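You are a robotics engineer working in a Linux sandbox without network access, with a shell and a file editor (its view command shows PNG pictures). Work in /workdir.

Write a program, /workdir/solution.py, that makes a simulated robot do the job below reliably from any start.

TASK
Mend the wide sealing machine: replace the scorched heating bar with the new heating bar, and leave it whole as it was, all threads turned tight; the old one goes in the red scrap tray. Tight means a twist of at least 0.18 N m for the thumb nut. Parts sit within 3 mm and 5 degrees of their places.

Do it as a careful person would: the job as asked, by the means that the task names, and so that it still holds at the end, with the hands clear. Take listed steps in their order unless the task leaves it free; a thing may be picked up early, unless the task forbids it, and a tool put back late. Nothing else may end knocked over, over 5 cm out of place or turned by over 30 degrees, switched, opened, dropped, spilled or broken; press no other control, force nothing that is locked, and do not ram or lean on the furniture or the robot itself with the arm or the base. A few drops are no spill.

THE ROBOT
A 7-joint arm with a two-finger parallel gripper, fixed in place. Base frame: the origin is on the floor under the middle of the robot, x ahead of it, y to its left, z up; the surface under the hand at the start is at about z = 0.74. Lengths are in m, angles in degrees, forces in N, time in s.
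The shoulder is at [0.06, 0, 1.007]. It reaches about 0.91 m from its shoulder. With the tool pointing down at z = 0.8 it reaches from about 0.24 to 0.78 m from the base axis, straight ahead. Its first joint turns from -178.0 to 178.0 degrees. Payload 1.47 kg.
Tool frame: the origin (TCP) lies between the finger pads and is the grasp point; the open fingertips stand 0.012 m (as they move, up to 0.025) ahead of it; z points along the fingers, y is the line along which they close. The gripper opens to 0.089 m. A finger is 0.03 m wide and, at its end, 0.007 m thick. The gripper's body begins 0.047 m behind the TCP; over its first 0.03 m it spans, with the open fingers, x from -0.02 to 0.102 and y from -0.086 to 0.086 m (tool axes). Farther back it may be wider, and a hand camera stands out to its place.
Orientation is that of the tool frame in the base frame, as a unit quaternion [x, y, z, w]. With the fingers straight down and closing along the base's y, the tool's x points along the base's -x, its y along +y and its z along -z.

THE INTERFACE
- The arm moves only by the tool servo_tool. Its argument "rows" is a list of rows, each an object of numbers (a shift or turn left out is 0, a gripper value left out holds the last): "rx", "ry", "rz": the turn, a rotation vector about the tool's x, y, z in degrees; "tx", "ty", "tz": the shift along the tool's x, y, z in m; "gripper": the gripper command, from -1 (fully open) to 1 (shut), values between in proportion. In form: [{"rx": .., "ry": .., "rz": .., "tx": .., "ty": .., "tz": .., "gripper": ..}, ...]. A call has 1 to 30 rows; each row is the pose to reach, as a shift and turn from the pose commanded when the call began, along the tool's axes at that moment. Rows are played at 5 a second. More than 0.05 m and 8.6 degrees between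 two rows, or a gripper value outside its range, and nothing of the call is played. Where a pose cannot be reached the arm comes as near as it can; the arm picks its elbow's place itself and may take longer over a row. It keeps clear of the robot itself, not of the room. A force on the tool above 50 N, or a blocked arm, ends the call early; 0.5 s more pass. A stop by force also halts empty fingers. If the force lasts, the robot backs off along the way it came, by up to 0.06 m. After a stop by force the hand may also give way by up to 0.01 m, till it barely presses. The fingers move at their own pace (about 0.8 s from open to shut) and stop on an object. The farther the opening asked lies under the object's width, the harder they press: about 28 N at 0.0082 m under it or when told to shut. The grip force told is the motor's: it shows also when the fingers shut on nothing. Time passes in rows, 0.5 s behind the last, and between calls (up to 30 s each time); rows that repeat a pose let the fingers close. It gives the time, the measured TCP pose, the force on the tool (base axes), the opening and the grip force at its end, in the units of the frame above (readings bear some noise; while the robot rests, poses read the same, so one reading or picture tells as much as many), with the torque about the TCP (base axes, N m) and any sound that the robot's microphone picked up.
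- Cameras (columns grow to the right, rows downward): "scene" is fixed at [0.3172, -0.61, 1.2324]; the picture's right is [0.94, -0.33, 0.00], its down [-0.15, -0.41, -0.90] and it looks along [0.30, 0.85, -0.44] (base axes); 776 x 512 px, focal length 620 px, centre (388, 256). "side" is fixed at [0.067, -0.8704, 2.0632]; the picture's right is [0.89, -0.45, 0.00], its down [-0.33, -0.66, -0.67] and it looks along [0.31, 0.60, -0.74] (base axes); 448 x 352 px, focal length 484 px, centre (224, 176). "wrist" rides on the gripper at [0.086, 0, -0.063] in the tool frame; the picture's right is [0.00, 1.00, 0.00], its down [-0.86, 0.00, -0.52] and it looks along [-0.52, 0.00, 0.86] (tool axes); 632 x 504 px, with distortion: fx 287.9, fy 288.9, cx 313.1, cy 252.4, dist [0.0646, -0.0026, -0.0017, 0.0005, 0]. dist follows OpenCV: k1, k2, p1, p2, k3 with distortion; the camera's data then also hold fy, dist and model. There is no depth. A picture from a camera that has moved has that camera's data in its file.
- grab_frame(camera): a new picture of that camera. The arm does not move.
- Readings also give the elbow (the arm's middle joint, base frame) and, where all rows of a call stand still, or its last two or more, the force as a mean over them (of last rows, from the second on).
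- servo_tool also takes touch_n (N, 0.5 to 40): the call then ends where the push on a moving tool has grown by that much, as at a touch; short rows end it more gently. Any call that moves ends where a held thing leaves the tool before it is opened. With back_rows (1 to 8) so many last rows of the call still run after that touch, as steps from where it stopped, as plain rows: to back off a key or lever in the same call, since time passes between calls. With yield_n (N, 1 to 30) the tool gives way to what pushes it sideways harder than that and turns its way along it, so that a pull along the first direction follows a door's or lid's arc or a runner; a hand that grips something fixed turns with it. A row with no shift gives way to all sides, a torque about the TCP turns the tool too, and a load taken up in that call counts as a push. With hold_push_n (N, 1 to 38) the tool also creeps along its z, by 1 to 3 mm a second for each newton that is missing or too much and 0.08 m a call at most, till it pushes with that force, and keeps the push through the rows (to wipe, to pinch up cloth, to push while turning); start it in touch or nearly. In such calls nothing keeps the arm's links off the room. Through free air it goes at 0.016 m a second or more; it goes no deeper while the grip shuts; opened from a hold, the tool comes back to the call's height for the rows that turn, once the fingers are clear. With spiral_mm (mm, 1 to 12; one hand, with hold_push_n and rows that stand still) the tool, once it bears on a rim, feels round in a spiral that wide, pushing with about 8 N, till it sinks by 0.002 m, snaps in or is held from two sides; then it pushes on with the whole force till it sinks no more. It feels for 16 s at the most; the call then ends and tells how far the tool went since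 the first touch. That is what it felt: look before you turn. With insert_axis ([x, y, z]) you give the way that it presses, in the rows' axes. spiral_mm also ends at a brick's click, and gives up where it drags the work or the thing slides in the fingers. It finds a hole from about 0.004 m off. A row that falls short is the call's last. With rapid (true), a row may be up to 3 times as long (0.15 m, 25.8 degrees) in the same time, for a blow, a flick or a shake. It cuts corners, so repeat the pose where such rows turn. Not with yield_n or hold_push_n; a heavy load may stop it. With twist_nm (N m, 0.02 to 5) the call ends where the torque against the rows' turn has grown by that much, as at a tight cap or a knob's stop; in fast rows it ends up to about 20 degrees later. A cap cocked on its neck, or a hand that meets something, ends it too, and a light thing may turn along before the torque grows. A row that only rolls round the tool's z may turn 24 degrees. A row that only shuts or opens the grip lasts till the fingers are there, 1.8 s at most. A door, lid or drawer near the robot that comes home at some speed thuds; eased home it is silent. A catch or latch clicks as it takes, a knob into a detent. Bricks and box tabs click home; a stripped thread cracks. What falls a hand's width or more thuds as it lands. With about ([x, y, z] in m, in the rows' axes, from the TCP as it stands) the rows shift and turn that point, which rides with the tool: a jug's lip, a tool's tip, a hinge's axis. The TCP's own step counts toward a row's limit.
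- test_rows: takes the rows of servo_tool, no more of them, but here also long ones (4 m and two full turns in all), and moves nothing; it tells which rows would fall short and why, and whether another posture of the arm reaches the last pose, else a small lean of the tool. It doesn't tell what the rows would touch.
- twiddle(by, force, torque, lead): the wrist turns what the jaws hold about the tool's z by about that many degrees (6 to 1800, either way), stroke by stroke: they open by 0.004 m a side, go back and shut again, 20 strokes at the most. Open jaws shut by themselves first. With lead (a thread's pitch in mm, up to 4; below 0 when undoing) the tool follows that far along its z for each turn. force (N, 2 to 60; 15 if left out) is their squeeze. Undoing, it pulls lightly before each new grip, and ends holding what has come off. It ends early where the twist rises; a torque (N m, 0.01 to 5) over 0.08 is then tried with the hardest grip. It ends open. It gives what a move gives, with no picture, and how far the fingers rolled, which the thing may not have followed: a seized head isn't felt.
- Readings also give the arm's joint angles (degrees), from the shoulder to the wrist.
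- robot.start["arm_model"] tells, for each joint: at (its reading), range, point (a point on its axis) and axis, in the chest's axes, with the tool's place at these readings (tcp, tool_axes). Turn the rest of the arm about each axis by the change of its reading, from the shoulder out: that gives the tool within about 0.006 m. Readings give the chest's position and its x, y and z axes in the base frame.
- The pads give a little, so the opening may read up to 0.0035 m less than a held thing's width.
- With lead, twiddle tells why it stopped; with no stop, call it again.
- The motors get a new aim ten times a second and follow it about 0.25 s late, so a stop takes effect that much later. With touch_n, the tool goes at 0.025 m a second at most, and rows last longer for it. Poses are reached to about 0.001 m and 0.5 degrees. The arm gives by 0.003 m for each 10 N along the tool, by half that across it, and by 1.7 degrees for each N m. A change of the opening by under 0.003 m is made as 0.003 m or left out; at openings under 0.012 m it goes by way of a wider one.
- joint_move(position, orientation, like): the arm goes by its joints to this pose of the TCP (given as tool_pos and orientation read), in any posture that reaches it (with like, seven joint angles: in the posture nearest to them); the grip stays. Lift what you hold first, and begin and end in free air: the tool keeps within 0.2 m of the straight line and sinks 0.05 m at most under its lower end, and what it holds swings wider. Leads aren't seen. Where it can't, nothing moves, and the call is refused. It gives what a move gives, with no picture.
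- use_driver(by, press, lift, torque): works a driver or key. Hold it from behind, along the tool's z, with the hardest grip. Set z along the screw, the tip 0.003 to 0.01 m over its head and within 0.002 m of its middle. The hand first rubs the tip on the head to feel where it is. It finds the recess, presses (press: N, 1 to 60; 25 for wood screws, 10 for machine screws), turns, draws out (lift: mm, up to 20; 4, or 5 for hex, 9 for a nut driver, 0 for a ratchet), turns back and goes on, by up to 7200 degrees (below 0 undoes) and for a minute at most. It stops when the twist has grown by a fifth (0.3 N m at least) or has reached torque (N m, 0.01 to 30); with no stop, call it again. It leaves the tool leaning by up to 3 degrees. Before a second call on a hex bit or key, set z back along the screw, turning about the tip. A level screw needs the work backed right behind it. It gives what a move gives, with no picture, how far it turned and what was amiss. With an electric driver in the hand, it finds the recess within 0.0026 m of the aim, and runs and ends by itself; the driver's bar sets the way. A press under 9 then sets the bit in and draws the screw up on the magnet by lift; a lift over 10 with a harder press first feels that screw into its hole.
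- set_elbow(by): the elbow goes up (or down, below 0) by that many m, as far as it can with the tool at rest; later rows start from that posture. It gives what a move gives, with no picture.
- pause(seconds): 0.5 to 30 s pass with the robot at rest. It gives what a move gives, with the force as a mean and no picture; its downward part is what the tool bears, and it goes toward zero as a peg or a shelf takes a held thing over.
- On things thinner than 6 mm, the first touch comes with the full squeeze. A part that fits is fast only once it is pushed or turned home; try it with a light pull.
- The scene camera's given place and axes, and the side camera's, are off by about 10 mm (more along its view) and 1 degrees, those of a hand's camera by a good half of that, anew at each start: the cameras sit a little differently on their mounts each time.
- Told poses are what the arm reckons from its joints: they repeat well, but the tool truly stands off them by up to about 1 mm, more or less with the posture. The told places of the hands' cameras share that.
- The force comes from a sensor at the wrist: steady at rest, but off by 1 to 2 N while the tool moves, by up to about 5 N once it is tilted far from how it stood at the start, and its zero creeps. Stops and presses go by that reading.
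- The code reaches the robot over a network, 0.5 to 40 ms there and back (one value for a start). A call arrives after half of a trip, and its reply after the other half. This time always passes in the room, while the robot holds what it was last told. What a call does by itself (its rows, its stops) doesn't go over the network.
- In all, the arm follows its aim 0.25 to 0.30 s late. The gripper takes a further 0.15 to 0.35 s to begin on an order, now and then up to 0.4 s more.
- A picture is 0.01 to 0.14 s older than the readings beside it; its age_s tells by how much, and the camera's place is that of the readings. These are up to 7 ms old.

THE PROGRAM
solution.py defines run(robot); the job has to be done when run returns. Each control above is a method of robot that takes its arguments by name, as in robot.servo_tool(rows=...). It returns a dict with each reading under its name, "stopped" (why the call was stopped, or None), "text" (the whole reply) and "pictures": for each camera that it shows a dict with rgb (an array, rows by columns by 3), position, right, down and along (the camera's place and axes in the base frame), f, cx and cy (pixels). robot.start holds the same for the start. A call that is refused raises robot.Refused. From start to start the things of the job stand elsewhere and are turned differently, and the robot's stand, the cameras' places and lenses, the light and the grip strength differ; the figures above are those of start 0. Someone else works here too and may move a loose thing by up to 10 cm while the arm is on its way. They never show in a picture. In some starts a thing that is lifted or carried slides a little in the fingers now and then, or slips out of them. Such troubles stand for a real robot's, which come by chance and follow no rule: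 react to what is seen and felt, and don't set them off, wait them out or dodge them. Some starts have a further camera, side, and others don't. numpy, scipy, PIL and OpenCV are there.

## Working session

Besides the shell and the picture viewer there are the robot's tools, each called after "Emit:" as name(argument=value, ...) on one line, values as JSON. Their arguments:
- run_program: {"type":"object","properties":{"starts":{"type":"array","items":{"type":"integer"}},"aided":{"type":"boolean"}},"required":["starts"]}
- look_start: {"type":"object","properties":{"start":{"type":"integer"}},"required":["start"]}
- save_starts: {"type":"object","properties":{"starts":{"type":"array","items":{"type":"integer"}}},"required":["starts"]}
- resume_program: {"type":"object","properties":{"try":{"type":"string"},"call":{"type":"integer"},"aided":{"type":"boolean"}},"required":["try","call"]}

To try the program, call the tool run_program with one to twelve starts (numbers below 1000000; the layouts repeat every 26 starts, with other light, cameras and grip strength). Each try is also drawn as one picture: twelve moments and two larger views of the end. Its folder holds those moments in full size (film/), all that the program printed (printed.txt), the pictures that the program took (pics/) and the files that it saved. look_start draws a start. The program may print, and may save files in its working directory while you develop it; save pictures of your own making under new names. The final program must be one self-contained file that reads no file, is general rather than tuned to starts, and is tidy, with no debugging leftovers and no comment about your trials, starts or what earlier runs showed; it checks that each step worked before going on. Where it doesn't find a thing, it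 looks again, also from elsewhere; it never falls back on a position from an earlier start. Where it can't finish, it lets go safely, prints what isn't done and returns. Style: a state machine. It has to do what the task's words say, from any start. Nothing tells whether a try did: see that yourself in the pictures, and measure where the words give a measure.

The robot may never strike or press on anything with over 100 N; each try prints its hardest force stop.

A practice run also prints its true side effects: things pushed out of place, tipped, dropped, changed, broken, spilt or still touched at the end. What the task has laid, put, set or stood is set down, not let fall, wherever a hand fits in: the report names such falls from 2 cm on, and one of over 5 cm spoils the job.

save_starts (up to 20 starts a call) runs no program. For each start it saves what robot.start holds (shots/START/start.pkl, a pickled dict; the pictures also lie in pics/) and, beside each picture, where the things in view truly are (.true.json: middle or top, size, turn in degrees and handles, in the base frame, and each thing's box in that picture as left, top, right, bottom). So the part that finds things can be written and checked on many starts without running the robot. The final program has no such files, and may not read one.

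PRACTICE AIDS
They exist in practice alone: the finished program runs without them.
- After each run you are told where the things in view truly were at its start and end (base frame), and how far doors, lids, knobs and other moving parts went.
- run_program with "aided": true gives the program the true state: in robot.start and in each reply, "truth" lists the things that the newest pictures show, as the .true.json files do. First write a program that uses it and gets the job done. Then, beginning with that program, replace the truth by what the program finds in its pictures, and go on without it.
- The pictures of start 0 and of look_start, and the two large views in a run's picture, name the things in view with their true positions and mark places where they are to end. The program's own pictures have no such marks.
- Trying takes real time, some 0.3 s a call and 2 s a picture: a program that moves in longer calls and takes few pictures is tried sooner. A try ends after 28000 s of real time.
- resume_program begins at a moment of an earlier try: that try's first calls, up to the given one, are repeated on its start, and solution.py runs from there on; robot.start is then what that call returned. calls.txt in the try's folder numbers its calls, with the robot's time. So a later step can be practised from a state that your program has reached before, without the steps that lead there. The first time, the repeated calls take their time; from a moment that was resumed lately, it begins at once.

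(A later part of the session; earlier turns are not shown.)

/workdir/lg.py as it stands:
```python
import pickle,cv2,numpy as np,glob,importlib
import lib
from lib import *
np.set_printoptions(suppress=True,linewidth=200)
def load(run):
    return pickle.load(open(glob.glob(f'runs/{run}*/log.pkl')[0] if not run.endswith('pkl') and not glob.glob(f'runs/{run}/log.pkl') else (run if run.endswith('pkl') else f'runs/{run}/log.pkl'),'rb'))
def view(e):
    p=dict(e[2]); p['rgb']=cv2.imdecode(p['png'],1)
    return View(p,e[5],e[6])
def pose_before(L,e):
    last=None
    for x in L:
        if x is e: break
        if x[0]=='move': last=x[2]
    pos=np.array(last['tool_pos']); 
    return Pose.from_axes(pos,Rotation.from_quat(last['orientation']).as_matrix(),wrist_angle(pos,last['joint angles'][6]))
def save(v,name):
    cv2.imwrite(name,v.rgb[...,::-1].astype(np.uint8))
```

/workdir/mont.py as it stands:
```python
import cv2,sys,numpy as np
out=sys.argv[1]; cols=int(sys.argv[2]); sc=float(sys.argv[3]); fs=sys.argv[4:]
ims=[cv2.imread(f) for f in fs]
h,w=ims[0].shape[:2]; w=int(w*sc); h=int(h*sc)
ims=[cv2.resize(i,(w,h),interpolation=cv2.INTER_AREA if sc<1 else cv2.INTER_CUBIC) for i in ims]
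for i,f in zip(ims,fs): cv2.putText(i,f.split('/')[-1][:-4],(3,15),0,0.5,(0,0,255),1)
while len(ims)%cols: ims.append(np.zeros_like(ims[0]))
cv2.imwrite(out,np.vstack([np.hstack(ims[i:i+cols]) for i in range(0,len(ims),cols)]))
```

```bash
cd /workdir; sed -n 421,820p src/c_job.py; cat src/z_dev.py; cat z_stress.py
```

```text
            arm.play(self.roll(arm.aim, first, 23.0))
        raise Failed("the thumb nut doesn't catch its thread")

    def tighten_nut(self):
        """Runs the nut down till it bears on the bar."""
        last, first = self.stroke()
        self.reach_stud(first)
        for _ in range(40):
            self.arm.play(self.new_hold(first) + [(self.nut_pose(first), 0.0)])
            if self.screw(last, 20.0, twist_nm=0.15):
                return self.snug_nut
        self.nuts[self.stud], self.lifts[self.stud] = "on", THREAD
        raise Failed("the thumb nut turns without getting tight")

    def snug_nut(self):
        """Turns the nut on in small steps, reading the twist at rest, and lets go with the twist still on."""
        arm = self.arm
        last, first = self.stroke()
        arm.play(self.new_hold(first))
        zero, most = arm.twist, 0.0
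        arm.play([(arm.aim, 0.0)])
        while most < TIGHT and arm.aim.yaw > last + 8:
            self.screw(arm.aim.yaw - np.clip((TIGHT - arm.twist + zero) / 0.025, 3.0, 8.0), 4.0, rest=2)
            most = max(most, arm.twist - zero)
            if first - arm.aim.yaw > 40 and most < 0.08:
                return self.tighten_nut
        arm.release(NUT_OPENING)
        if most < TIGHT_ENOUGH:
            raise Failed("the thumb nut isn't tight yet")
        if self.lifts[self.stud] > 0.002:
            self.nuts[self.stud] = "on"
            raise Failed("the thumb nut binds before it is home")
        print(f"Thumb nut {self.stud + 1} is tight at {most:.2f} N m.")
        self.nuts[self.stud] = "tight"
        arm.go(self.nut_pose(arm.aim.yaw).shifted(UP * 0.04))
        return self.next_step

    # ------------------------------------------------------------------ loose nuts

    def free_spot(self, view, wanted, span=0.0):
        """A bare spot in front of the machine, near a wanted one and bare for a span along the machine; and its merit."""
        patch = Patch(view, wanted, 0.27, 0.003, np.c_[self.machine.along, self.machine.back, UP])
        room = cv2.distanceTransform(np.pad(patch.shows("table").astype(np.uint8), 1), cv2.DIST_L2, 3)[1:-1, 1:-1] * patch.grain
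        room = np.min([np.roll(room, -round(shift / patch.grain), axis=1) for shift in np.linspace(0.0, span, 7)], axis=0)
        merit = np.minimum(room, 0.045) - 0.1 * np.linalg.norm(patch.points - wanted, axis=-1)
        merit[((patch.points - wanted) @ self.machine.back > 0.004) | (room < 0.03)] = -np.inf
        return patch.points[np.unravel_index(merit.argmax(), merit.shape)], merit.max()

    def lift_nut(self):
        if not self.arm.feel_to(self.arm.aim.at_height(self.table + NUT_CARRY + NUT_HEIGHT + NUT_GRIP), 8):
            raise Failed("the thumb nut is caught on something")

    def set_nut_down(self, spot, yaw, free_way=None):
        """Takes the lifted nut to a spot and sets it down there."""
        arm = self.arm
        rest = Pose(spot + UP * (NUT_HEIGHT + NUT_GRIP), yaw)
        self.carry(rest.shifted(UP * NUT_CARRY), 0.07)
        arm.go(rest.shifted(UP * 0.014), 0.02)
        arm.feel_to(rest.shifted(-UP * 0.003), 3.5)
        arm.release(NUT_OPENING)
        arm.go(rest.shifted(UP * 0.04), 0.02)
        self.stray, self.nut_spot = spot + UP * NUT_HEIGHT / 2, (spot, free_way)

    def park_nut(self):
        """Stands the held nut in front of the machine."""
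        wanted, yaw = self.machine.point(PARKING, 0.07 * (2 * self.stud - 1), 0), self.machine.yaw + 90 + 180 * self.stud
        self.lift_nut()
        self.carry(Pose(wanted + UP * (NUT_CARRY + NUT_HEIGHT + NUT_GRIP), yaw), 0.07)
        spot, merit = self.free_spot(self.look(), wanted)
        if np.isinf(merit):
            raise Failed("there is no room to set a thumb nut down")
        self.set_nut_down(spot, yaw)
        return self.find_nut

    def nut_in(self, view, near, search, least):
        """The stray nut, if it shows near the line of sight to a point; or None."""
        known = self.parked + [top for top, state in zip(self.machine.tops, self.nuts) if state != "off"]
        best, best_score = None, least
        for support in (0.0, BAR_HEIGHT, DECK, SEAT + BAR_HEIGHT, SEAT + BAR_HEIGHT + THREAD):
            nut, score = fit_nut(view, near, self.table + support, search)
            if nut and all(gap(nut.centre, other) > 0.02 for other in known):
                score -= 4.0 * abs(support - self.machine.supports(nut.centre)).min()
                if score > best_score:
                    best, best_score = nut, score
        return best

    def examine(self, place):
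        """Looks straight down on a place from near; tells whether the stray nut lies there."""
        above = np.r_[place[:2], self.table + 0.13 + self.machine.supports(place).max()]
        yaws = self.arm.aim.yaw + np.arange(-330, 331, 30)
        poses = [Pose(above + 0.07 * level(yaw), yaw) for yaw in yaws]
        pose = min(poses, key=lambda p: self.awkwardness(p) + 0.001 * abs(p.yaw - self.arm.aim.yaw))
        if self.awkwardness(pose) > 5:
            return False
        try:
            self.approach(pose.reachable(), 0.06)
        except Failed:
            return False
        self.nut_view = self.look()
        self.nut = self.nut_in(self.nut_view, place, 0.02, 0.79)
        if self.nut and self.nut.upright:
            self.nut = told_by_bore(self.nut_view, self.nut)
        return self.nut is not None

    def find_nut(self):
        """Looks for a loose nut that isn't parked, first where one was last."""
        if self.examine(self.stray):
            return self.sort_nut
        for view, spot in self.search(self.stray):
            knobs = dark_knobs(view, np.r_[spot[:2], self.table + 0.012], 0.3)
            for knob in sorted(filter(view.clear_of_fingers, knobs), key=lambda k: gap(k, self.stray)):
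                nut = self.nut_in(view, knob, 0.012, 0.65)
                if nut and self.examine(nut.centre):
                    return self.sort_nut
        raise Failed("a thumb nut wasn't found")

    def sort_nut(self):
        """Decides what the found nut needs: nothing, a turn towards upright, or a better place first."""
        nut = self.nut
        self.stray = nut.centre
        if self.nut_spot and gap(nut.centre, self.nut_spot[0]) < 0.015 and nut.support < self.table + DECK:
            free_way = self.nut_spot[1]
            if nut.upright:
                self.parked.append(np.r_[nut.centre[:2], self.table + NUT_HEIGHT])
                self.nut_spot = None
                return self.next_step
            if free_way is not None and (not nut.on_side or level(heading(nut.axis)) @ free_way > 0.9):
                return self.turn_nut
        return self.move_nut

    def turning_place(self):
        """A spot where a nut can be turned over, and the way in which the table is free for the hand's camera."""
        wanted = self.machine.point(PARKING, 0, 0)
        view = self.look_over(wanted, self.machine.yaw + 180, 0.33)
        places = [(*self.free_spot(view, wanted, 0.12 * side), side * self.machine.along) for side in (-1, 1)]
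        spot, merit, free_way = max(places, key=lambda place: place[1])
        if np.isinf(merit):
            raise Failed("there is no room to turn a thumb nut over")
        return spot, free_way

    def move_nut(self):
        """Takes the stray nut as it lies, to be parked or to be turned over."""
        nut, view = self.nut, self.nut_view
        position = np.r_[nut.centre[:2], nut.support + NUT_HEIGHT + NUT_GRIP]
        yaws = heading(nut.axis) + np.array([0, 180]) if nut.on_side else self.machine.yaw + np.arange(0, 360, 15)
        poses = [Pose(position + aside * level(y), y) for yaw in yaws for y in wrist_yaws(position, yaw) for aside in (0, -0.005, 0.005)]
        pose = min(poses, key=lambda p: self.crowding(view, p, NUT_OPENING) + self.awkwardness(p)
                   + 150.0 * gap(p.position, position) + 0.001 * abs(p.yaw - 180))
        if self.hemmed_in(pose):
            self.pull = nut.centre + UP * (nut.centre[2] - nut.support), 0.03 * self.machine.way_out(nut.centre)
            return self.drag
        if self.awkwardness(pose) > 5:
            raise Failed("a thumb nut lies out of reach")
        spot, free_way = (None, None) if nut.upright else self.turning_place()
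        self.approach(pose.shifted(UP * 0.03), NUT_OPENING)
        self.pick(pose, 2 * NUT_RADIUS)
        if nut.upright:
            return self.park_nut
        self.lift_nut()
        yaw = heading(free_way) + pose.yaw - heading(nut.axis) if nut.on_side else heading(-free_way)
        self.set_nut_down(spot, wrist_yaws(spot, yaw)[0], free_way)
        return self.find_nut

    def turn_nut(self):
        """Turns the nut from upside down onto its side, or from there to upright."""
        arm, nut = self.arm, self.nut
        yaw = wrist_yaws(nut.centre, heading(-(nut.axis if nut.on_side else self.nut_spot[1])))[0]
        before, after = nut.centre[2] - self.table, NUT_HEIGHT / 2 if nut.on_side else NUT_RADIUS
        first = -min(0.4 * nut.tilt, 32.0)
        last = first + min(nut.tilt, 80.0)

        def pinch(height, tip):
            pose = Pose.tipped(np.r_[nut.centre[:2], self.table + height], yaw, tip)
            return pose.shifted(-pose.axes @ NUT_PINCH)

        def swing(height, start, end):
            arm.play([(pinch(height, tip), None) for tip in np.r_[np.linspace(start, end, 11), end]])

        self.approach(pinch(before + 0.04, 0), NUT_OPENING)
        swing(before + 0.04, 0, first)
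        self.pick(pinch(before, first), 2 * NUT_RADIUS)
        arm.go(pinch(before + 0.015, first), 0.008)
        swing(before + 0.015, first, last)
        arm.feel_to(pinch(after - 0.002, last), 4)
        arm.release(NUT_OPENING)
        arm.go(pinch(after + 0.04, last), 0.01)
        swing(after + 0.04, last, 0)
        return self.find_nut

    def held_bore(self):
        """The top of the held nut's bore in the tool's axes, taken to be as deep in the fingers as at first; or None."""
        view, pose = self.look(), self.arm.pose
        bore = find_hole(view, pose.position + pose.axes @ self.nut_in_hand, 0.008, BORE_RADIUS, "nut")
        return None if bore is None else pose.axes.T @ (bore - pose.position)

    def take_nut(self):
        """Takes the parked nut that is nearest to the present stud."""
        arm = self.arm
        self.parked.sort(key=lambda top: -gap(top, self.machine.tops[self.stud]))
        self.stray = top = self.parked.pop()
        yaw = self.machine.yaw + 90 + 180 * self.stud
        self.approach(Pose(top + UP * 0.04, yaw), NUT_OPENING)
        top = find_hole(self.look(), top, 0.008, BORE_RADIUS, "nut")
        if top is None or gap(top, self.stray) > 0.003:
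            raise Failed("a thumb nut has gone from its place")
        self.pick(Pose(top + UP * NUT_GRIP, yaw), 2 * NUT_RADIUS)
        self.nut_in_hand = arm.pose.axes.T @ (top - arm.pose.position)
        bore = self.held_bore()
        if bore is None:
            raise Failed("the thumb nut doesn't stand straight in the fingers")
        self.nut_in_hand = bore
        return self.start_nut

    # ------------------------------------------------------------------ the bars

    @property
    def sleeve(self):
        """The sleeve of the bar whose turn it is."""
        return "gold" if self.scrapped else "scorched"

    def seat(self, face=""):
        """A bar in its place on the machine."""
        return Bar.lying(self.machine.point(0, 0, SEAT + BAR_HEIGHT), self.machine.along, face)

    def destination(self):
        """The bar whose turn it is, at carrying height over where it is to go."""
        return (self.seat() if self.scrapped else Bar.lying(*self.tray)).at_height(self.table + BAR_CARRY + BAR_HEIGHT)

    def best_way(self, grip, target):
        """The easier way round of putting a bar, held so, at a target: its cost, the bar as it then lies, and the tool's pose."""
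        ways = []
        for lying in (target, target.reversed()):
            pose = grip.pose_for(lying)
            for yaw in wrist_yaws(pose.position, pose.yaw):
                turned = replace(pose, yaw=yaw)
                ways.append((self.awkwardness(turned) + 0.001 * abs(yaw - grip.pose.yaw), lying, turned))
        return min(ways, key=lambda way: way[0])

    def choose_grip(self, view, bar):
        """The freest way of holding a bar that also gets it to its destination."""
        target, grips = self.destination(), []
        for lying, offset, tip in product((bar, bar.reversed()), np.arange(0.02, 0.081, 0.005), (0, -8, 8, -15, 15, -22, 22)):
            axes = lying.axes * [1.0, -1.0, -1.0] @ turn_matrix([0.0, tip, 0.0])
            pose = Pose.from_axes(lying.point(offset, 0, BAR_GRIP) + 0.00015 * abs(tip) * UP, axes, 180.0)
            for yaw in wrist_yaws(pose.position, pose.yaw):
                grip = Grip(lying, replace(pose, yaw=yaw))
                cost = 10.0 * abs(offset - BAR_OFFSET) + 0.03 * abs(tip) + self.crowding(view, grip.pose, BAR_OPENING)
                cost += self.awkwardness(grip.pose) + self.awkwardness(grip.pose.at_height(target.centre[2] + BAR_GRIP))
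                grips.append((cost + self.best_way(grip, target)[0], grip))
        return min(grips, key=lambda grip: grip[0])[1]

    def checked(self, grip):
        """A planned grip, corrected by a new picture from near."""
        view = self.look()
        bar = fit_bar(view, grip.bar) or grip.bar
        if bar.distance(grip.bar) > 0.025 or not bar.shows(view):
            raise Failed("the heating bar isn't where it was")
        return Grip(bar, grip.pose_for(bar))

    def take_bar(self):
        """Finds the bar whose turn it is, takes it and lifts it clear."""
        arm = self.arm
        if not self.scrapped:
            self.locate_tray()
        bar, view = self.locate_bar(self.sleeve, self.bars[self.sleeve].centre)
        self.bars[self.sleeve] = bar
        loose, grip = bar.distance(self.seat()) > 1e-6, self.choose_grip(view, bar)
        if (bar.face == "edge" or self.hemmed_in(grip.pose)) and not self.scrapped and self.in_tray(bar):
            self.scrapped = True
            return self.next_step
        if bar.face == "silver" and self.scrapped:
            raise Failed("the new bar lies face down")
        if bar.face == "edge":
            face_down = not self.scrapped and self.machine.inside(bar.point(0.0, 0.06)) > 0
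            self.pull = bar.centre, (-0.018 if face_down else 0.018) * bar.axes[:, 1]
            return self.drag
        if self.hemmed_in(grip.pose) and self.machine.inside(bar.centre) < 0:
            self.pull = grip.pose.position - UP * BAR_GRIP, 0.03 * self.machine.way_out(grip.pose.position)
            return self.drag
        self.approach(grip.pose.shifted(UP * 0.075).reachable(), BAR_OPENING)
        grip = self.checked(grip) if loose else grip
        self.reach_round(grip.pose.shifted(UP * 0.025))
        grip = self.checked(grip) if loose else grip
        self.pick(grip.pose, BAR_WIDTH)
        self.grip = Grip(grip.bar, arm.pose)
        if not arm.feel_to(arm.aim.shifted(UP * (STUD_TIP - SEAT + 0.012)), 10):
            raise Failed("the heating bar is caught on something")
        return self.seat_new_bar if self.scrapped else self.scrap_old_bar

    def held_bar(self, view=None):
        """The held bar's pose now, from a new picture."""
        view, pose = view or self.look(), self.arm.pose
        bar = fit_bar(view, self.grip.bar_at(pose), 0.03, pose.position)
        if bar is None:
            raise Failed("the heating bar doesn't show in the fingers")
        self.grip = Grip(bar, pose)
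        return bar

    def carry_bar(self, short=0.0):
        """Takes the held bar over its destination, or so far towards the camera from it; returns how it is to lie there."""
        offset = gap(self.held_bar().centre, self.arm.pose.position)
        _, target, pose = self.best_way(self.grip, self.destination())
        self.carry(pose.shifted(short * target.axes[:, 0]).reachable(), 0.07 + offset)
        return target

    def let_bar_go(self):
        arm = self.arm
        self.bars[self.sleeve], self.grip = self.grip.bar_at(arm.pose), None
        arm.release(BAR_OPENING)
        arm.go(arm.aim.shifted(UP * 0.05).reachable(), 0.02)

    def scrap_old_bar(self):
        arm = self.arm
        for _ in range(4):
            target = self.carry_bar(short=0.05)
            view = self.look()
            self.held_bar(view)
            self.tray = find_tray(view, self.tray[0], 0.3, least=0.1) or self.tray
            if min(target.distance(way) for way in (self.destination(), self.destination().reversed())) > 0.012:
                continue
            rest = self.grip.pose_for(target.at_height(self.table + TRAY_FLOOR + BAR_HEIGHT)).reachable()
            arm.go(self.grip.pose_for(target).reachable(), 0.025)
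            arm.go(rest.shifted(UP * (TRAY_RIM + 0.01)).reachable(), 0.02)
            if arm.feel_to(rest.shifted(-UP * 0.003), 5, slack=0.012):
                self.let_bar_go()
                self.scrapped = self.old_bar_in_tray()
                if not self.scrapped:
                    raise Failed("the old bar doesn't lie in the tray")
                return self.next_step
        raise Failed("the old bar doesn't go down into the tray")

    def in_tray(self, bar):
        ends = (np.array([bar.point(s * BAR_LENGTH / 2) for s in (-1, 1)]) - self.tray[0]) @ Bar.lying(*self.tray).axes
        return bool((abs(ends[:, :2]) < [TRAY_LENGTH / 2 + 0.003, TRAY_WIDTH / 2]).all() and (ends[:, 2] < 0.002).all())

    def old_bar_in_tray(self):
        view = self.locate_tray()
        bar = self.bar_in(view, self.tray[0], "scorched")
        self.bars["scorched"] = bar or self.bars["scorched"]
        return bar is not None and self.in_tray(bar)

    def line_up(self, target):
        """Brings the held bar to a pose, as nearly as the joints allow; each try comes from the same side."""
        arm = self.arm
        bias, twist = np.zeros(3), 0.0
        for tolerance in np.linspace(0.0005, 0.001, 6):
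            goal = self.grip.pose_for(target)
            goal = replace(goal, position=goal.position + bias, yaw=goal.yaw + twist)
            arm.go(replace(goal, position=goal.position + [-0.003, 0.003, 0.004], yaw=goal.yaw + 1.5), 0.01)
            arm.play([(goal, None)] * 2)
            bar = self.held_bar()
            if bar.distance(target) < 0.0015 and all(gap(bar.point(s), target.point(s)) < tolerance for s in (-HOLE_OFFSET, HOLE_OFFSET)):
                return
            reached, wanted = arm.pose, self.grip.pose_for(target)
            bias = np.clip(bias + 0.7 * (wanted.position - reached.position), -0.002, 0.002)
            twist = np.clip(twist + 0.7 * (wanted.yaw - reached.yaw), -1.0, 1.0)

    def seat_new_bar(self):
        """Gets both holes of the held bar over the studs' tips."""
        arm = self.arm
        target = self.carry_bar()
        self.held_bar()
        on_tips = self.table + STUD_TIP + BAR_HEIGHT
        for along, across in ((0, 0), (0, 0), (0.001, 0), (-0.001, 0), (0, 0.001), (0, -0.001)):
            self.line_up(Bar(target.point(along, across), target.axes).at_height(on_tips + 0.003))
            start = arm.aim
            arm.glide(start.shifted(-UP * 0.009), 0.0015, touch_n=10)
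            bar = self.held_bar()
            if all(bar.point(s)[2] < on_tips - 0.003 for s in (-HOLE_OFFSET, HOLE_OFFSET)):
                return self.lower_new_bar
            arm.go(start.shifted(UP * 0.008), 0.004)
            self.held_bar()
        raise Failed("the new bar doesn't go on the studs")

    def lower_new_bar(self):
        """Slides the bar down the studs, lets go, and looks whether it is home."""
        arm, bar = self.arm, self.grip.bar
        seat = min((self.seat("gold"), self.seat("gold").reversed()), key=bar.distance)
        arm.feel_to(arm.aim.shifted(UP * (seat.centre[2] - bar.centre[2] - 0.003)), 6)
        self.let_bar_go()
        arm.go(Pose(seat.point(BAR_OFFSET, 0, 0.09), arm.aim.yaw))
        bar = fit_bar(self.look(), seat)
        if bar is None or bar.distance(seat) > 0.003:
            raise Failed("the new bar isn't home")
        self.seated = True
        return self.next_step


def run(robot):
    Job(robot).run()


# ---- development wrapper
import pickle as _pk, time as _tm, os as _os, traceback as _tb, base64 as _b64, copy as _copy
_LIMIT=2400
class _Spy:
    def __init__(s,robot):
        s.t0=_tm.time(); s.r=robot; s.start=robot.start if 'tool_pos' in robot.start else robot.pause(seconds=0.5); s.Refused=robot.Refused; s.n=0; s.log=[]; s.truth=robot.start.get('truth',[]); s.job=None; s.reply=robot.start
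    def servo_tool(s,**kw):
        s.n+=1; L=s.reply=s.r.servo_tool(**kw); s.truth=L.get('truth',s.truth)
        known={'stops so far','stopped','text','time_s','tool_pos','orientation','ft_force','ft_torque','grip_width','finger_force','joint angles','elbow','chest position','chest axes','truth','pictures','mean force',"joints allow a turn about the tool's z of",'the tool went since the first touch'}
        extra={k:v for k,v in L.items() if k not in known and not k.startswith('stopped')}
        st=L['stopped']
        if (extra or (st and not any(w in st for w in ('as much as was asked','amount asked','sank and bears')))): s.note('   !!',s.n,L['time_s'],L['tool_pos'],L['grip_width'],(st or '')[:70],extra or '')
        s.log.append(('move',s.n,{k:v for k,v in L.items() if k not in('pictures','text')},{k:v for k,v in kw.items() if k!='rows'}))
        return L
    def grab_frame(s,**kw):
        if _tm.time()-s.t0>_LIMIT: raise RuntimeError('dev time limit')
        s.n+=1; L=s.r.grab_frame(**kw); s.truth=L.get('truth',s.truth)
        p=dict(L['pictures'][kw['camera']]); p['png']=cv2.imencode('.png',p.pop('rgb'))[1]
        import sys
        f=sys._getframe(1); names=[]
        while f and len(names)<5: names.append(f.f_code.co_name); f=f.f_back
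        s.log.append(('pic',s.n,p,names,L.get('truth'),s.job.mount.copy(),s.job.table_colour,s.job.machine and s.job.machine.tops.copy()))
        return L
    def note(s,*a):
        with open('notes.txt','a') as f: print(*a,file=f)
    def joint_move(s,**kw):
        s.n+=1; before=np.round(s.reply['joint angles'])
        try: L=s.reply=s.r.joint_move(**kw)
        except s.Refused as e: print('  joint_move refused',s.n,str(e)[:200]); raise
        s.note('JM',s.n,before,np.round(L['joint angles']),L['time_s'],L['stopped'])
        s.log.append(('move',s.n,{k:v for k,v in L.items() if k not in('pictures','text')},{'joint':1}))
        return L
    def __getattr__(s,k):
        s.n+=1; return getattr(s.r,k)
_STATES='find_machine calibrate survey undo_nut park_nut find_nut move_nut turn_nut take_nut start_nut tighten_nut snug_nut take_bar scrap_old_bar seat_new_bar lower_new_bar inspect recover drag'.split()
def _enc(o):
    if isinstance(o,(Pose,Bar,Grip,Nut,Machine)): return ('@',type(o).__name__,{k:_enc(v) for k,v in vars(o).items()})
    if isinstance(o,View): return None
    if isinstance(o,dict): return {k:_enc(v) for k,v in o.items()}
    if isinstance(o,(list,tuple)): return type(o)(_enc(v) for v in o)
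    return _copy.deepcopy(o)
def _dec(o):
    if isinstance(o,tuple) and len(o)==3 and isinstance(o[0],str) and o[0]=='@': return globals()[o[1]](**{k:_dec(v) for k,v in o[2].items()})
    if isinstance(o,dict): return {k:_dec(v) for k,v in o.items()}
    if isinstance(o,(list,tuple)): return type(o)(_dec(v) for v in o)
    return o
def _snap(job):
    return _enc({'job':{k:v for k,v in vars(job).items() if k not in ('robot','arm') and not callable(v)},'arm':{k:v for k,v in vars(job.arm).items() if k not in ('robot',)} | {'reply':{k:v for k,v in job.arm.reply.items() if k not in ('pictures','text')}}})
def _restore(job,spy,blob):
    n,name,d=_pk.loads(_b64.b64decode(blob)); d=_dec(d)
    vars(job).update(d['job']); vars(job.arm).update(d['arm']); spy.n=n
    return name
def run(robot):
    t0=_tm.time()
    spy=_Spy(robot); job=Job(spy); spy.job=job; spy.line=[]
    np.set_printoptions(suppress=True,linewidth=200)
    for n in _STATES:
        def mk(f,n=n):
            def g(*a,**k):
                spy.log.append(('state',spy.n,n,_snap(job))); spy.line.append(f'{n}@{spy.n}')
                return f(*a,**k)
            g.__name__=n; return g
        setattr(job,n,mk(getattr(job,n)))
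    try:
        _dev(job,spy)
    except Exception:
        print(_tb.format_exc()[-700:])
    _pk.dump(spy.log,open('log.pkl','wb'))
    open('states.txt','w').write(' '.join(spy.line)+'\n')
    print('real',round(_tm.time()-t0),'calls',spy.n,'sim',spy.reply.get('time_s'))
def _first(job,name):
    orig=job.next_step; todo=[getattr(job,name)]
    def next_step():
        return todo.pop() if todo else orig()
    job.next_step=next_step
def _dev(job,spy):
    job.run()

_SEED=2
_BUDGET={'scrap_old_bar':1,'seat_new_bar':1,'park_nut':1,'start_nut':1}
def _stress(job,spy):
    rng=np.random.default_rng(int(abs(np.sum(spy.start['tool_pos']))*1e4+np.sum(spy.start['pictures']['wrist']['rgb'][:9,:9])if 'pictures' in spy.start and spy.start['pictures'] else 0)+_SEED)
    budget=dict(_BUDGET); plan={'key':None}; orig=spy.servo_tool
    def servo(**kw):
        arm=job.arm; st=spy.line[-1].split('@')[0] if spy.line else ''
        if not arm.holding or budget.get(st,0)<=0 or len(kw)>1: return orig(**kw)
        if plan['key']!=spy.line[-1]:
            plan.update(key=spy.line[-1],rows=0,T=rng.integers(2,48 if 'bar' in st else 16),back=rng.uniform(-0.085,0.0) if rng.random()<0.5 else None)
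        rows=kw['rows']; last=arm.aim.position
        for k,r in enumerate(rows):
            p=arm.aim.position+arm.aim.axes@np.array([r['tx'],r['ty'],r['tz']]); plan['rows']+=1
            a,b=job.machine.local(last),job.machine.local(p); last=p
            hit=plan['rows']>=plan['T'] if plan['back'] is None else (a[0]-plan['back'])*(b[0]-plan['back'])<0 and abs(b[1])<0.3
            if hit and b[2]>0.07:
                budget[st]-=1; k=max(k-2,0); g=1-2*(arm.opening+0.012)/FULL_OPENING
                cut=[dict(x) for x in rows[:k+4]]
                for x in cut[k:]: x['gripper']=g
                orig(rows=cut)
                L=dict(orig(rows=[{'gripper':1.0},{}])); L['stopped']='the held thing left the tool'
                print('DROP',spy.n,st,job.machine.local(np.array(L['tool_pos'])).round(3))
                if L['grip_width']>0.008: L['stopped']=None; print('  (still held)')
                return L
        return orig(**kw)
    spy.servo_tool=servo
def _dev(job,spy):
    _stress(job,spy); job.run()
```

```bash
cd /workdir; for s in 117 118 122 114; do echo == $s; cat runs/030_start$s/printed.txt | cut -c1-160; cat runs/030_start$s/states.txt; done; cat pl.py sh.py mv.py
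```

```text
== 117
DROP 88 park_nut [-0.093 -0.09   0.121]
park_nut: the held thing has left the fingers
DROP 190 scrap_old_bar [0.025 0.27  0.143]
scrap_old_bar: the held thing has left the fingers
DROP 234 seat_new_bar [-0.106 -0.134  0.141]
seat_new_bar: the held thing has left the fingers
take_bar: the new bar lies face down
take_bar: the new bar lies face down
take_bar: the new bar lies face down
take_bar: the new bar lies face down
take_bar: the new bar lies face down
take_bar: the new bar lies face down
take_bar: the new bar lies face down
Not done: the new bar on the studs; both thumb nuts tight; the last inspection
real 1247 calls 279 sim 634.0
find_machine@0 calibrate@3 survey@35 undo_nut@42 park_nut@83 recover@88 find_nut@91 move_nut@98 park_nut@103 find_nut@114 undo_nut@117 park_nut@157 find_nut@169 take_bar@172 scrap_old_bar@182 recover@190 take_bar@193 scrap_old_bar@206 take_bar@218 seat_new_bar@229 recover@234 take_bar@237 recover@240 take_bar@243 recover@246 take_bar@249 recover@252 take_bar@255 recover@258 take_bar@261 recover@264 take_bar@267 recover@270 take_bar@273 recover@276
== 118
DROP 79 park_nut [-0.069 -0.119  0.12 ]
park_nut: the held thing has left the fingers
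DROP 179 scrap_old_bar [-0.083  0.034  0.142]
scrap_old_bar: the held thing has left the fingers
DROP 224 seat_new_bar [-0.069 -0.286  0.145]
seat_new_bar: the held thing has left the fingers
seat_new_bar: the held thing has left the fingers
take_bar: the new bar lies face down
take_bar: the new bar lies face down
take_bar: the new bar lies face down
take_bar: the new bar lies face down
take_bar: the new bar lies face down
take_bar: the new bar lies face down
take_bar: the new bar lies face down
Not done: the new bar on the studs; both thumb nuts tight; the last inspection
real 1230 calls 287 sim 638.9
find_machine@0 calibrate@3 survey@31 undo_nut@36 park_nut@75 recover@79 find_nut@82 move_nut@90 park_nut@95 find_nut@107 undo_nut@110 park_nut@150 find_nut@162 take_bar@165 scrap_old_bar@175 recover@179 take_bar@182 scrap_old_bar@196 take_bar@210 seat_new_bar@220 recover@224 take_bar@227 seat_new_bar@240 recover@242 take_bar@245 recover@248 take_bar@251 recover@254 take_bar@257 recover@260 take_bar@263 recover@266 take_bar@269 recover@272 take_bar@275 recover@278 take_bar@281 recover@284
== 122
DROP 83 park_nut [-0.093 -0.091  0.12 ]
park_nut: the held thing has left the fingers
DROP 214 scrap_old_bar [0.025 0.269 0.07 ]
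scrap_old_bar: the held thing has left the fingers
DROP 261 seat_new_bar [-0.003 -0.033  0.114]
seat_new_bar: the held thing has left the fingers
DROP 308 start_nut [-0.017 -0.103  0.12 ]
start_nut: the held thing has left the fingers
Thumb nut 1 is tight at 0.36 N m.
Thumb nut 2 is tight at 0.40 N m.
Done: the old bar is in the scrap tray, the new one is in its place, and both nuts are tight.
real 1633 calls 480 sim 948.5
find_machine@0 calibrate@3 survey@31 undo_nut@38 park_nut@78 recover@83 find_nut@86 move_nut@94 find_nut@109 turn_nut@112 find_nut@123 turn_nut@126 find_nut@137 undo_nut@140 park_nut@180 find_nut@192 take_bar@195 scrap_old_bar@205 recover@214 take_bar@217 scrap_old_bar@230 take_bar@242 seat_new_bar@253 recover@261 take_bar@264 seat_new_bar@274 lower_new_bar@292 take_nut@298 start_nut@305 recover@308 find_nut@311 move_nut@319 find_nut@333 turn_nut@336 find_nut@347 turn_nut@350 find_nut@361 take_nut@364 start_nut@371 tighten_nut@379 snug_nut@411 take_nut@419 start_nut@426 tighten_nut@435 snug_nut@467 inspect@475
== 114
DROP 83 park_nut [-0.093 -0.091  0.121]
park_nut: the held thing has left the fingers
DROP 181 scrap_old_bar [-0.084  0.034  0.144]
scrap_old_bar: the held thing has left the fingers
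scrap_old_bar: the old bar doesn't lie in the tray
DROP 257 seat_new_bar [-0.021 -0.036  0.143]
seat_new_bar: the held thing has left the fingers
take_nut: a thumb nut has gone from its place
DROP 330 start_nut [-0.047 -0.099  0.121]
start_nut: the held thing has left the fingers
Thumb nut 1 is tight at 0.32 N m.
Thumb nut 2 is tight at 0.43 N m.
Done: the old bar is in the scrap tray, the new one is in its place, and both nuts are tight.
real 1847 calls 474 sim 1042.6
find_machine@0 calibrate@3 survey@31 undo_nut@38 park_nut@78 recover@83 find_nut@86 move_nut@93 park_nut@98 find_nut@109 undo_nut@112 park_nut@152 find_nut@164 take_bar@167 scrap_old_bar@177 recover@181 take_bar@184 scrap_old_bar@197 recover@212 take_bar@215 scrap_old_bar@228 take_bar@240 seat_new_bar@251 recover@257 take_bar@260 seat_new_bar@272 lower_new_bar@289 take_nut@294 recover@298 find_nut@301 move_nut@303 park_nut@308 find_nut@319 take_nut@322 start_nut@327 recover@330 find_nut@333 move_nut@341 park_nut@346 find_nut@357 take_nut@360 start_nut@365 tighten_nut@373 snug_nut@405 take_nut@413 start_nut@420 tighten_nut@428 snug_nut@460 inspect@469
import sys
from lg import *
# pl.py RUN a b : list pictures
L=load(sys.argv[1]); a,b=int(sys.argv[2]),int(sys.argv[3])
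print(' '.join(f"{e[1]}:{'/'.join(n for n in e[3][2:5])[:30]}" for e in L if e[0]=='pic' and a<=e[1]<=b))
import sys,os
from lg import *
ims=[]
for spec in sys.argv[3:]:
    run,ns=spec.split(':'); L=load(run); ns=[int(n) for n in ns.split(',')]
    for e in L:
        if e[0]=='pic' and e[1] in ns:
            f=f'v/k{run.split("start")[1]}_{e[1]}.png'; save(view(e),f); ims.append(f)
os.system(f'python3 mont.py v/m.png {sys.argv[1]} {sys.argv[2]} '+' '.join(ims))
import sys
from lg import *
L=load(sys.argv[1]); a,b=int(sys.argv[2]),int(sys.argv[3])
for e in L:
    if a<=e[1]<=b:
        if e[0]=='move':
            r=e[2]; pos=np.array(r['tool_pos']); p=Pose.from_axes(pos,Rotation.from_quat(r['orientation']).as_matrix(),wrist_angle(pos,r['joint angles'][6]))
            print(e[1],r['time_s'],pos,round(p.yaw,1),p.lean.round(1)[:2],'F',r['ft_force'],'T',r['ft_torque'],r['grip_width'],e[3] or '',(r['stopped'] or '')[:45])
        elif e[0]=='state': print('==',e[2])
        else:
            print(e[1],'pic',e[3][2:4],[(t['name'][:5],t['centre'],t['yaw'],t['tilt']) for t in (e[4] or []) if t['name'] in sys.argv[4:]])
```

```bash
cd /workdir; ls runs/030_start122; python3 mv.py 030_start122 205 242 "seal bar old" | cut -c1-200; python3 pl.py 030_start117 230 245; python3 pl.py 030_start118 220 250
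```

```text
calls.txt
film
film.png
log.pkl
notes.txt
pics
printed.txt
solution.py
states.txt
205 419.2 [0.53   0.0649 0.8586] 270.3 [-0.  -0.2] F [-0.2, 0.1, -1.9] T [0.06, -0.03, 0.0] 0.024 {'touch_n': 10} 
== scrap_old_bar
206 pic ['held_bar', 'carry_bar'] []
207 420.6 [0.5298 0.0646 0.8819] 270.3 [-0.  -0.2] F [0.2, 0.3, -1.9] T [0.02, 0.03, -0.01] 0.024  
208 422.4 [0.4246 0.0648 0.8822] 270.3 [-0.  -0.2] F [-0.1, 0.1, -2.1] T [0.04, -0.03, 0.0] 0.024  
209 425.5 [0.4245 0.2992 0.8817] 360.9 [0. 0.] F [0.3, 0.2, -1.9] T [-0.02, 0.1, -0.01] 0.024  
210 427.1 [0.5042 0.2992 0.8817] 360.9 [-0.1  0. ] F [0.0, 0.1, -2.1] T [-0.01, 0.06, 0.0] 0.024  
211 pic ['scrap_old_bar', 'g'] []
212 428.6 [0.5541 0.3    0.8822] 360.9 [-0.  -0.1] F [-0.1, 0.7, -1.9] T [-0.1, 0.05, 0.0] 0.024  
213 430.0 [0.5541 0.2999 0.8097] 360.8 [-0.1  0. ] F [-0.1, 0.0, -0.3] T [0.02, 0.0, 0.0] 0.0355  
214 431.6 [0.5542 0.3    0.81  ] 360.9 [-0.1  0. ] F [-0.1, -0.2, -0.2] T [0.04, -0.01, 0.01] 0.0  
== recover
215 433.1 [0.5542 0.3    0.81  ] 360.9 [-0.1  0. ] F [-0.1, -0.2, -0.3] T [0.03, 0.0, 0.0] 0.0367  
216 434.5 [0.5539 0.2999 0.8603] 360.8 [-0.1  0. ] F [-0.2, -0.3, -0.4] T [0.05, -0.01, 0.0] 0.0367  
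217 436.1 [0.554  0.3    0.9804] 360.8 [-0.  -0.1] F [0.0, 0.3, -0.3] T [-0.03, 0.01, 0.0] 0.0367  
== take_bar
218 437.3 [0.5541 0.3003 1.0205] 360.9 [-0.  -0.1] F [-0.1, -0.2, -0.6] T [0.03, -0.01, 0.0] 0.0367  
219 440.4 [0.5888 0.3305 1.0205] 269.8 [-0.1  0.2] F [-0.3, -0.3, -0.4] T [0.05, -0.05, 0.0] 0.0887  
220 pic ['look_over', 'search'] []
221 441.7 [0.5887 0.3305 1.0204] 270.0 [-0.2  0.3] F [-0.2, -0.1, -0.4] T [0.02, -0.02, 0.0] 0.0887  
222 pic ['look_over', 'search'] []
223 446.1 [0.5524 0.2988 0.9803] 361.7 [ 0.1 -0.1] F [-0.3, -0.1, 0.0] T [0.03, -0.04, -0.01] 0.0325  
224 447.6 [0.5518 0.2996 0.8459] 361.6 [ 0.1 -0.1] F [-0.1, 0.0, -0.3] T [0.01, 0.0, 0.0] 0.0325  
225 pic ['checked', 'take_bar'] []
226 451.2 [0.5526 0.2986 0.7954] 361.6 [ 0.1 -0.1] F [-0.3, 0.1, -0.3] T [0.0, -0.03, 0.0] 0.0325 {'touch_n': 6} 
227 pic ['checked', 'take_bar'] []
228 453.5 [0.5529 0.2988 0.7704] 361.6 [ 0.1 -0.1] F [0.1, 0.0, -0.3] T [0.01, 0.02, 0.01] 0.0325 {'touch_n': 6} 
229 455.1 [0.553  0.2988 0.7705] 361.7 [ 0.1 -0.2] F [-0.2, -0.8, 1.5] T [0.0, 0.24, 0.05] 0.024  
230 457.8 [0.5532 0.2992 0.8068] 361.7 [ 0.1 -0. ] F [-0.2, -0.1, -1.8] T [0.03, 0.05, -0.01] 0.024 {'touch_n': 10} 
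== scrap_old_bar
231 pic ['held_bar', 'carry_bar'] []
232 459.8 [0.5526 0.2992 0.8817] 361.6 [ 0.1 -0. ] F [-0.1, -0.2, -1.7] T [0.05, 0.06, 0.0] 0.024  
233 460.9 [0.5032 0.2987 0.8812] 361.1 [0.1 0.1] F [-0.2, -0.4, -1.6] T [0.08, 0.04, -0.01] 0.024  
234 pic ['scrap_old_bar', 'g'] []
235 462.7 [0.5542 0.3004 0.881 ] 360.8 [ 0.3 -0.2] F [0.0, 0.0, -2.1] T [0.01, 0.06, 0.0] 0.024  
236 464.2 [0.5538 0.2997 0.8094] 360.8 [ 0.3 -0.2] F [0.0, 0.3, -1.9] T [-0.03, 0.07, 0.0] 0.024  
237 467.7 [0.5541 0.3001 0.7708] 360.8 [ 0.3 -0.3] F [-0.5, -0.5, 2.4] T [-0.13, 0.21, 0.09] 0.024 {'touch_n': 5} stopped in row 12: the force on the tool chan
238 469.1 [0.554  0.3001 0.7707] 360.8 [ 0.3 -0.3] F [0.3, 0.0, -0.1] T [0.01, 0.06, 0.0] 0.0337  
239 470.5 [0.554  0.3    0.8202] 360.8 [ 0.3 -0.3] F [-0.4, 0.0, -0.3] T [0.01, -0.04, 0.0] 0.0337  
240 472.3 [0.5542 0.3009 1.0205] 360.8 [ 0.3 -0.3] F [-0.1, -0.1, -0.2] T [0.03, 0.0, -0.01] 0.0337  
241 475.4 [0.5889 0.334  1.0195] 270.2 [-0.1  0.1] F [0.4, -0.2, -0.1] T [0.04, 0.06, 0.0] 0.0887  
242 pic ['look_over', 'search'] []
== take_bar
230:held_bar/carry_bar/seat_new_ba 240:look_over/search/locate_bar
221:held_bar/carry_bar/seat_new_ba 230:look_over/search/locate_bar 232:look_over/locate_bar/take_bar 235:checked/take_bar/g 237:checked/take_bar/g 241:held_bar/carry_bar/seat_new_ba 248:look_over/search/locate_bar
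```

```bash
cd /workdir; python3 sh.py 2 1 030_start117:240 030_start118:230,241,248; python3 mv.py 030_start117 228 240 "seal bar new" "seal bar" | cut -c1-220; python3 mv.py 030_start118 220 248 "seal bar new" | cut -c1-220; python3 - <<'E'
from lg import *
L=load('030_start117')
for e in L:
    if e[0]=='pic' and e[1]==240: print(e[4])
E
```

```text
228 461.4 [ 0.5183 -0.0706  0.766 ] 10.7 [-0.  -0.2] F [0.7, 0.2, -0.8] T [0.03, -0.14, 0.03] 0.0239  
229 464.2 [ 0.5184 -0.0705  0.8023] 10.7 [0. 0.] F [0.0, 0.2, -2.5] T [-0.05, 0.06, -0.01] 0.0239 {'touch_n': 10} 
== seat_new_bar
230 pic ['held_bar', 'carry_bar'] []
231 466.3 [ 0.5182 -0.0708  0.8802] 10.6 [-0.1  0.5] F [0.2, -0.1, -2.5] T [0.01, 0.09, -0.01] 0.0239  
232 467.4 [ 0.4742 -0.0705  0.8799] 10.6 [-0.1  0.5] F [0.6, 0.0, -2.0] T [0.0, 0.14, 0.0] 0.0239  
233 468.8 [ 0.4747 -0.0045  0.8806] 42.5 [-0.1  0.3] F [0.2, -0.1, -1.1] T [0.02, 0.03, 0.0] 0.0357  
234 470.6 [ 0.4747 -0.0047  0.8806] 42.5 [-0.1  0.3] F [0.4, -0.1, -0.8] T [0.02, 0.06, 0.0] 0.0  
== recover
235 472.3 [ 0.4747 -0.0047  0.8806] 42.5 [-0.1  0.3] F [0.4, -0.1, -0.9] T [0.02, 0.06, 0.0] 0.0368  
236 473.7 [ 0.474  -0.005   0.9305] 42.5 [-0.1  0.3] F [0.1, -0.1, -0.5] T [0.02, 0.01, 0.0] 0.0368  
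237 474.8 [ 0.4742 -0.005   0.9801] 42.5 [ 0.2 -0.1] F [0.6, 0.1, -0.8] T [-0.02, 0.09, -0.01] 0.0368  
== take_bar
238 476.0 [ 0.4746 -0.0047  1.0203] 42.5 [ 0.2 -0.1] F [0.2, 0.2, -0.6] T [-0.02, 0.02, -0.01] 0.0368  
239 477.9 [ 0.5006 -0.0108  1.0192] 90.0 [ 0.1 -0.1] F [0.2, 0.0, -0.6] T [0.0, 0.03, 0.0] 0.0888  
240 pic ['look_over', 'search'] []
== recover
220 442.5 [ 0.5675 -0.2566  0.8179] 164.9 [  0.1 -15. ] F [-0.9, 0.2, -2.7] T [-0.02, -0.12, -0.02] 0.024 {'touch_n': 10} 
== seat_new_bar
221 pic ['held_bar', 'carry_bar'] []
222 446.4 [ 0.568  -0.2566  0.8851] 164.9 [  0.1 -15. ] F [-0.5, 0.0, -2.8] T [0.0, -0.07, -0.01] 0.024  
223 448.0 [ 0.4596 -0.2559  0.8849] 164.9 [  0.1 -15. ] F [-1.1, 0.2, -1.0] T [0.0, -0.1, -0.01] 0.0357  
224 449.5 [ 0.4597 -0.2559  0.8851] 164.9 [  0.1 -15. ] F [-0.6, 0.0, -0.9] T [0.02, -0.04, -0.02] 0.0  
== recover
225 451.1 [ 0.4597 -0.2559  0.8851] 164.9 [  0.1 -15. ] F [-0.7, -0.2, -1.0] T [0.05, -0.04, -0.02] 0.0369  
226 452.5 [ 0.4601 -0.2555  0.9352] 164.9 [  0.1 -15. ] F [-0.5, -0.2, -1.2] T [0.04, -0.03, -0.03] 0.0369  
227 453.6 [ 0.4602 -0.2553  0.9802] 164.9 [0.2 0. ] F [-0.4, -0.1, -1.0] T [0.03, -0.07, 0.0] 0.0369  
== take_bar
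228 454.8 [ 0.4605 -0.2557  1.0203] 164.9 [0.2 0. ] F [-0.4, 0.0, -1.0] T [0.0, -0.07, 0.0] 0.0369  
229 457.6 [ 0.4397 -0.2805  1.0203] 89.8 [0.1 0.1] F [-0.4, 0.2, -1.0] T [-0.03, -0.07, -0.01] 0.0885  
230 pic ['look_over', 'search'] []
231 459.2 [ 0.4944 -0.3037  1.0194] 89.8 [0.2 0.1] F [-0.9, 0.1, -1.2] T [-0.02, -0.14, -0.01] 0.0885  
232 pic ['look_over', 'locate_bar'] []
233 463.8 [ 0.4596 -0.267   0.9796] -11.0 [0. 0.] F [-0.5, 0.1, -0.9] T [-0.02, -0.08, 0.0] 0.0333  
234 465.3 [ 0.4593 -0.2675  0.8538] -10.9 [-0.   0.1] F [-0.6, 0.3, -0.8] T [-0.03, -0.1, -0.01] 0.0333  
235 pic ['checked', 'take_bar'] []
236 468.9 [ 0.46   -0.2671  0.8036] -10.9 [-0.   0.1] F [-0.6, -0.1, -0.7] T [0.02, -0.1, 0.0] 0.0333 {'touch_n': 6} 
237 pic ['checked', 'take_bar'] []
238 471.2 [ 0.4603 -0.2678  0.7789] -10.9 [0. 0.] F [-0.5, 0.1, -0.9] T [-0.01, -0.09, 0.0] 0.0333 {'touch_n': 6} 
239 472.6 [ 0.4603 -0.2677  0.779 ] -10.9 [0. 0.] F [-0.6, 0.1, -0.7] T [-0.01, -0.11, 0.0] 0.024  
240 475.4 [ 0.4602 -0.2672  0.8156] -10.9 [-0.   0.1] F [-0.5, -0.1, -2.7] T [0.02, -0.03, -0.01] 0.024 {'touch_n': 10} 
== seat_new_bar
241 pic ['held_bar', 'carry_bar'] []
242 476.9 [ 0.4604 -0.268   0.8709] -10.8 [-0.1 -0.2] F [-0.4, 0.1, -1.0] T [-0.01, -0.07, -0.01] 0.0  stopped in row 5: the held thing left the too
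== recover
243 478.4 [ 0.4604 -0.2679  0.8709] -10.8 [-0.1 -0.2] F [-0.6, 0.0, -1.1] T [-0.01, -0.1, -0.01] 0.0369  
244 479.8 [ 0.4603 -0.2684  0.9212] -10.8 [-0.1 -0.2] F [-0.9, 0.0, -1.1] T [0.0, -0.14, 0.01] 0.0369  
245 481.0 [ 0.4605 -0.2677  0.9799] -10.8 [0. 0.] F [-0.8, 0.1, -1.1] T [-0.02, -0.13, 0.0] 0.0369  
== take_bar
246 482.1 [ 0.4601 -0.2679  1.0199] -10.8 [0. 0.] F [-0.6, 0.2, -1.2] T [-0.03, -0.09, 0.01] 0.0369  
247 485.5 [ 0.4946 -0.3045  1.0194] 90.0 [0.3 0. ] F [-0.6, 0.2, -1.1] T [-0.02, -0.1, -0.01] 0.0888  
248 pic ['look_over', 'search'] []
== recover
[{'name': 'new heating bar', 'centre': [0.461, 0.013, 0.746], 'size': [0.26, 0.024, 0.012], 'yaw': -102.0, 'tilt': 180, 'foot_top_z': [0.74, 0.752]}, {'name': 'thumb nut', 'centre': [0.471, 0.2, 0.75], 'size': [0.027, 0.027, 0.02], 'yaw': -114.0, 'tilt': 0, 'foot_top_z': [0.74, 0.76]}, {'name': 'thumb nut', 'centre': [0.409, 0.076, 0.75], 'size': [0.027, 0.027, 0.02], 'yaw': -19.0, 'tilt': 0, 'foot_top_z': [0.74, 0.76]}, {'name': 'scorched heating bar', 'centre': [0.64, 0.401, 0.75], 'size': [0.26, 0.024, 0.012], 'yaw': -1.0, 'tilt': 0, 'foot_top_z': [0.744, 0.756]}, {'name': 'scrap tray', 'top': [0.64, 0.4, 0.744], 'size': [0.094, 0.294], 'yaw': -90.0}, {'name': 'press bar', 'centre': [0.699, 0.13, 0.908], 'handles': [[0.729, 0.13, 0.913]], 'moves': 'turns', 'axis': [0.0, 1.0, 0.0], 'pivot': [0.68, 0.13, 0.82], 'now': 100.0, 'shut_open': [0.0, 100.0]}, {'name': 'bar rest', 'centre': [0.63, -0.145, 0.746], 'size': [0.162, 0.06, 0.012], 'yaw': 0.0, 'tilt': 0, 'foot_top_z': [0.74, 0.752]}, {'name': 'soy cracker pack', 'centre': [0.529, -0.303, 0.767], 'size': [0.049, 0.049, 0.054], 'yaw': -16.0, 'tilt': 0, 'foot_top_z': [0.74, 0.794]}, {'name': 'shrimp cracker pack', 'centre': [0.61, -0.303, 0.767],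 'size': [0.049, 0.049, 0.054], 'yaw': 95.0, 'tilt': 0, 'foot_top_z': [0.74, 0.794]}, {'name': 'soy cracker pack', 'centre': [0.691, -0.303, 0.767], 'size': [0.049, 0.049, 0.054], 'yaw': -154.0, 'tilt': 0, 'foot_top_z': [0.74, 0.794]}, {'name': 'leaflet', 'centre': [0.9, 0.074, 0.873], 'size': [0.42, 0.193, 0.265], 'yaw': -88.0, 'tilt': 0, 'foot_top_z': [0.74, 1.005]}]
```

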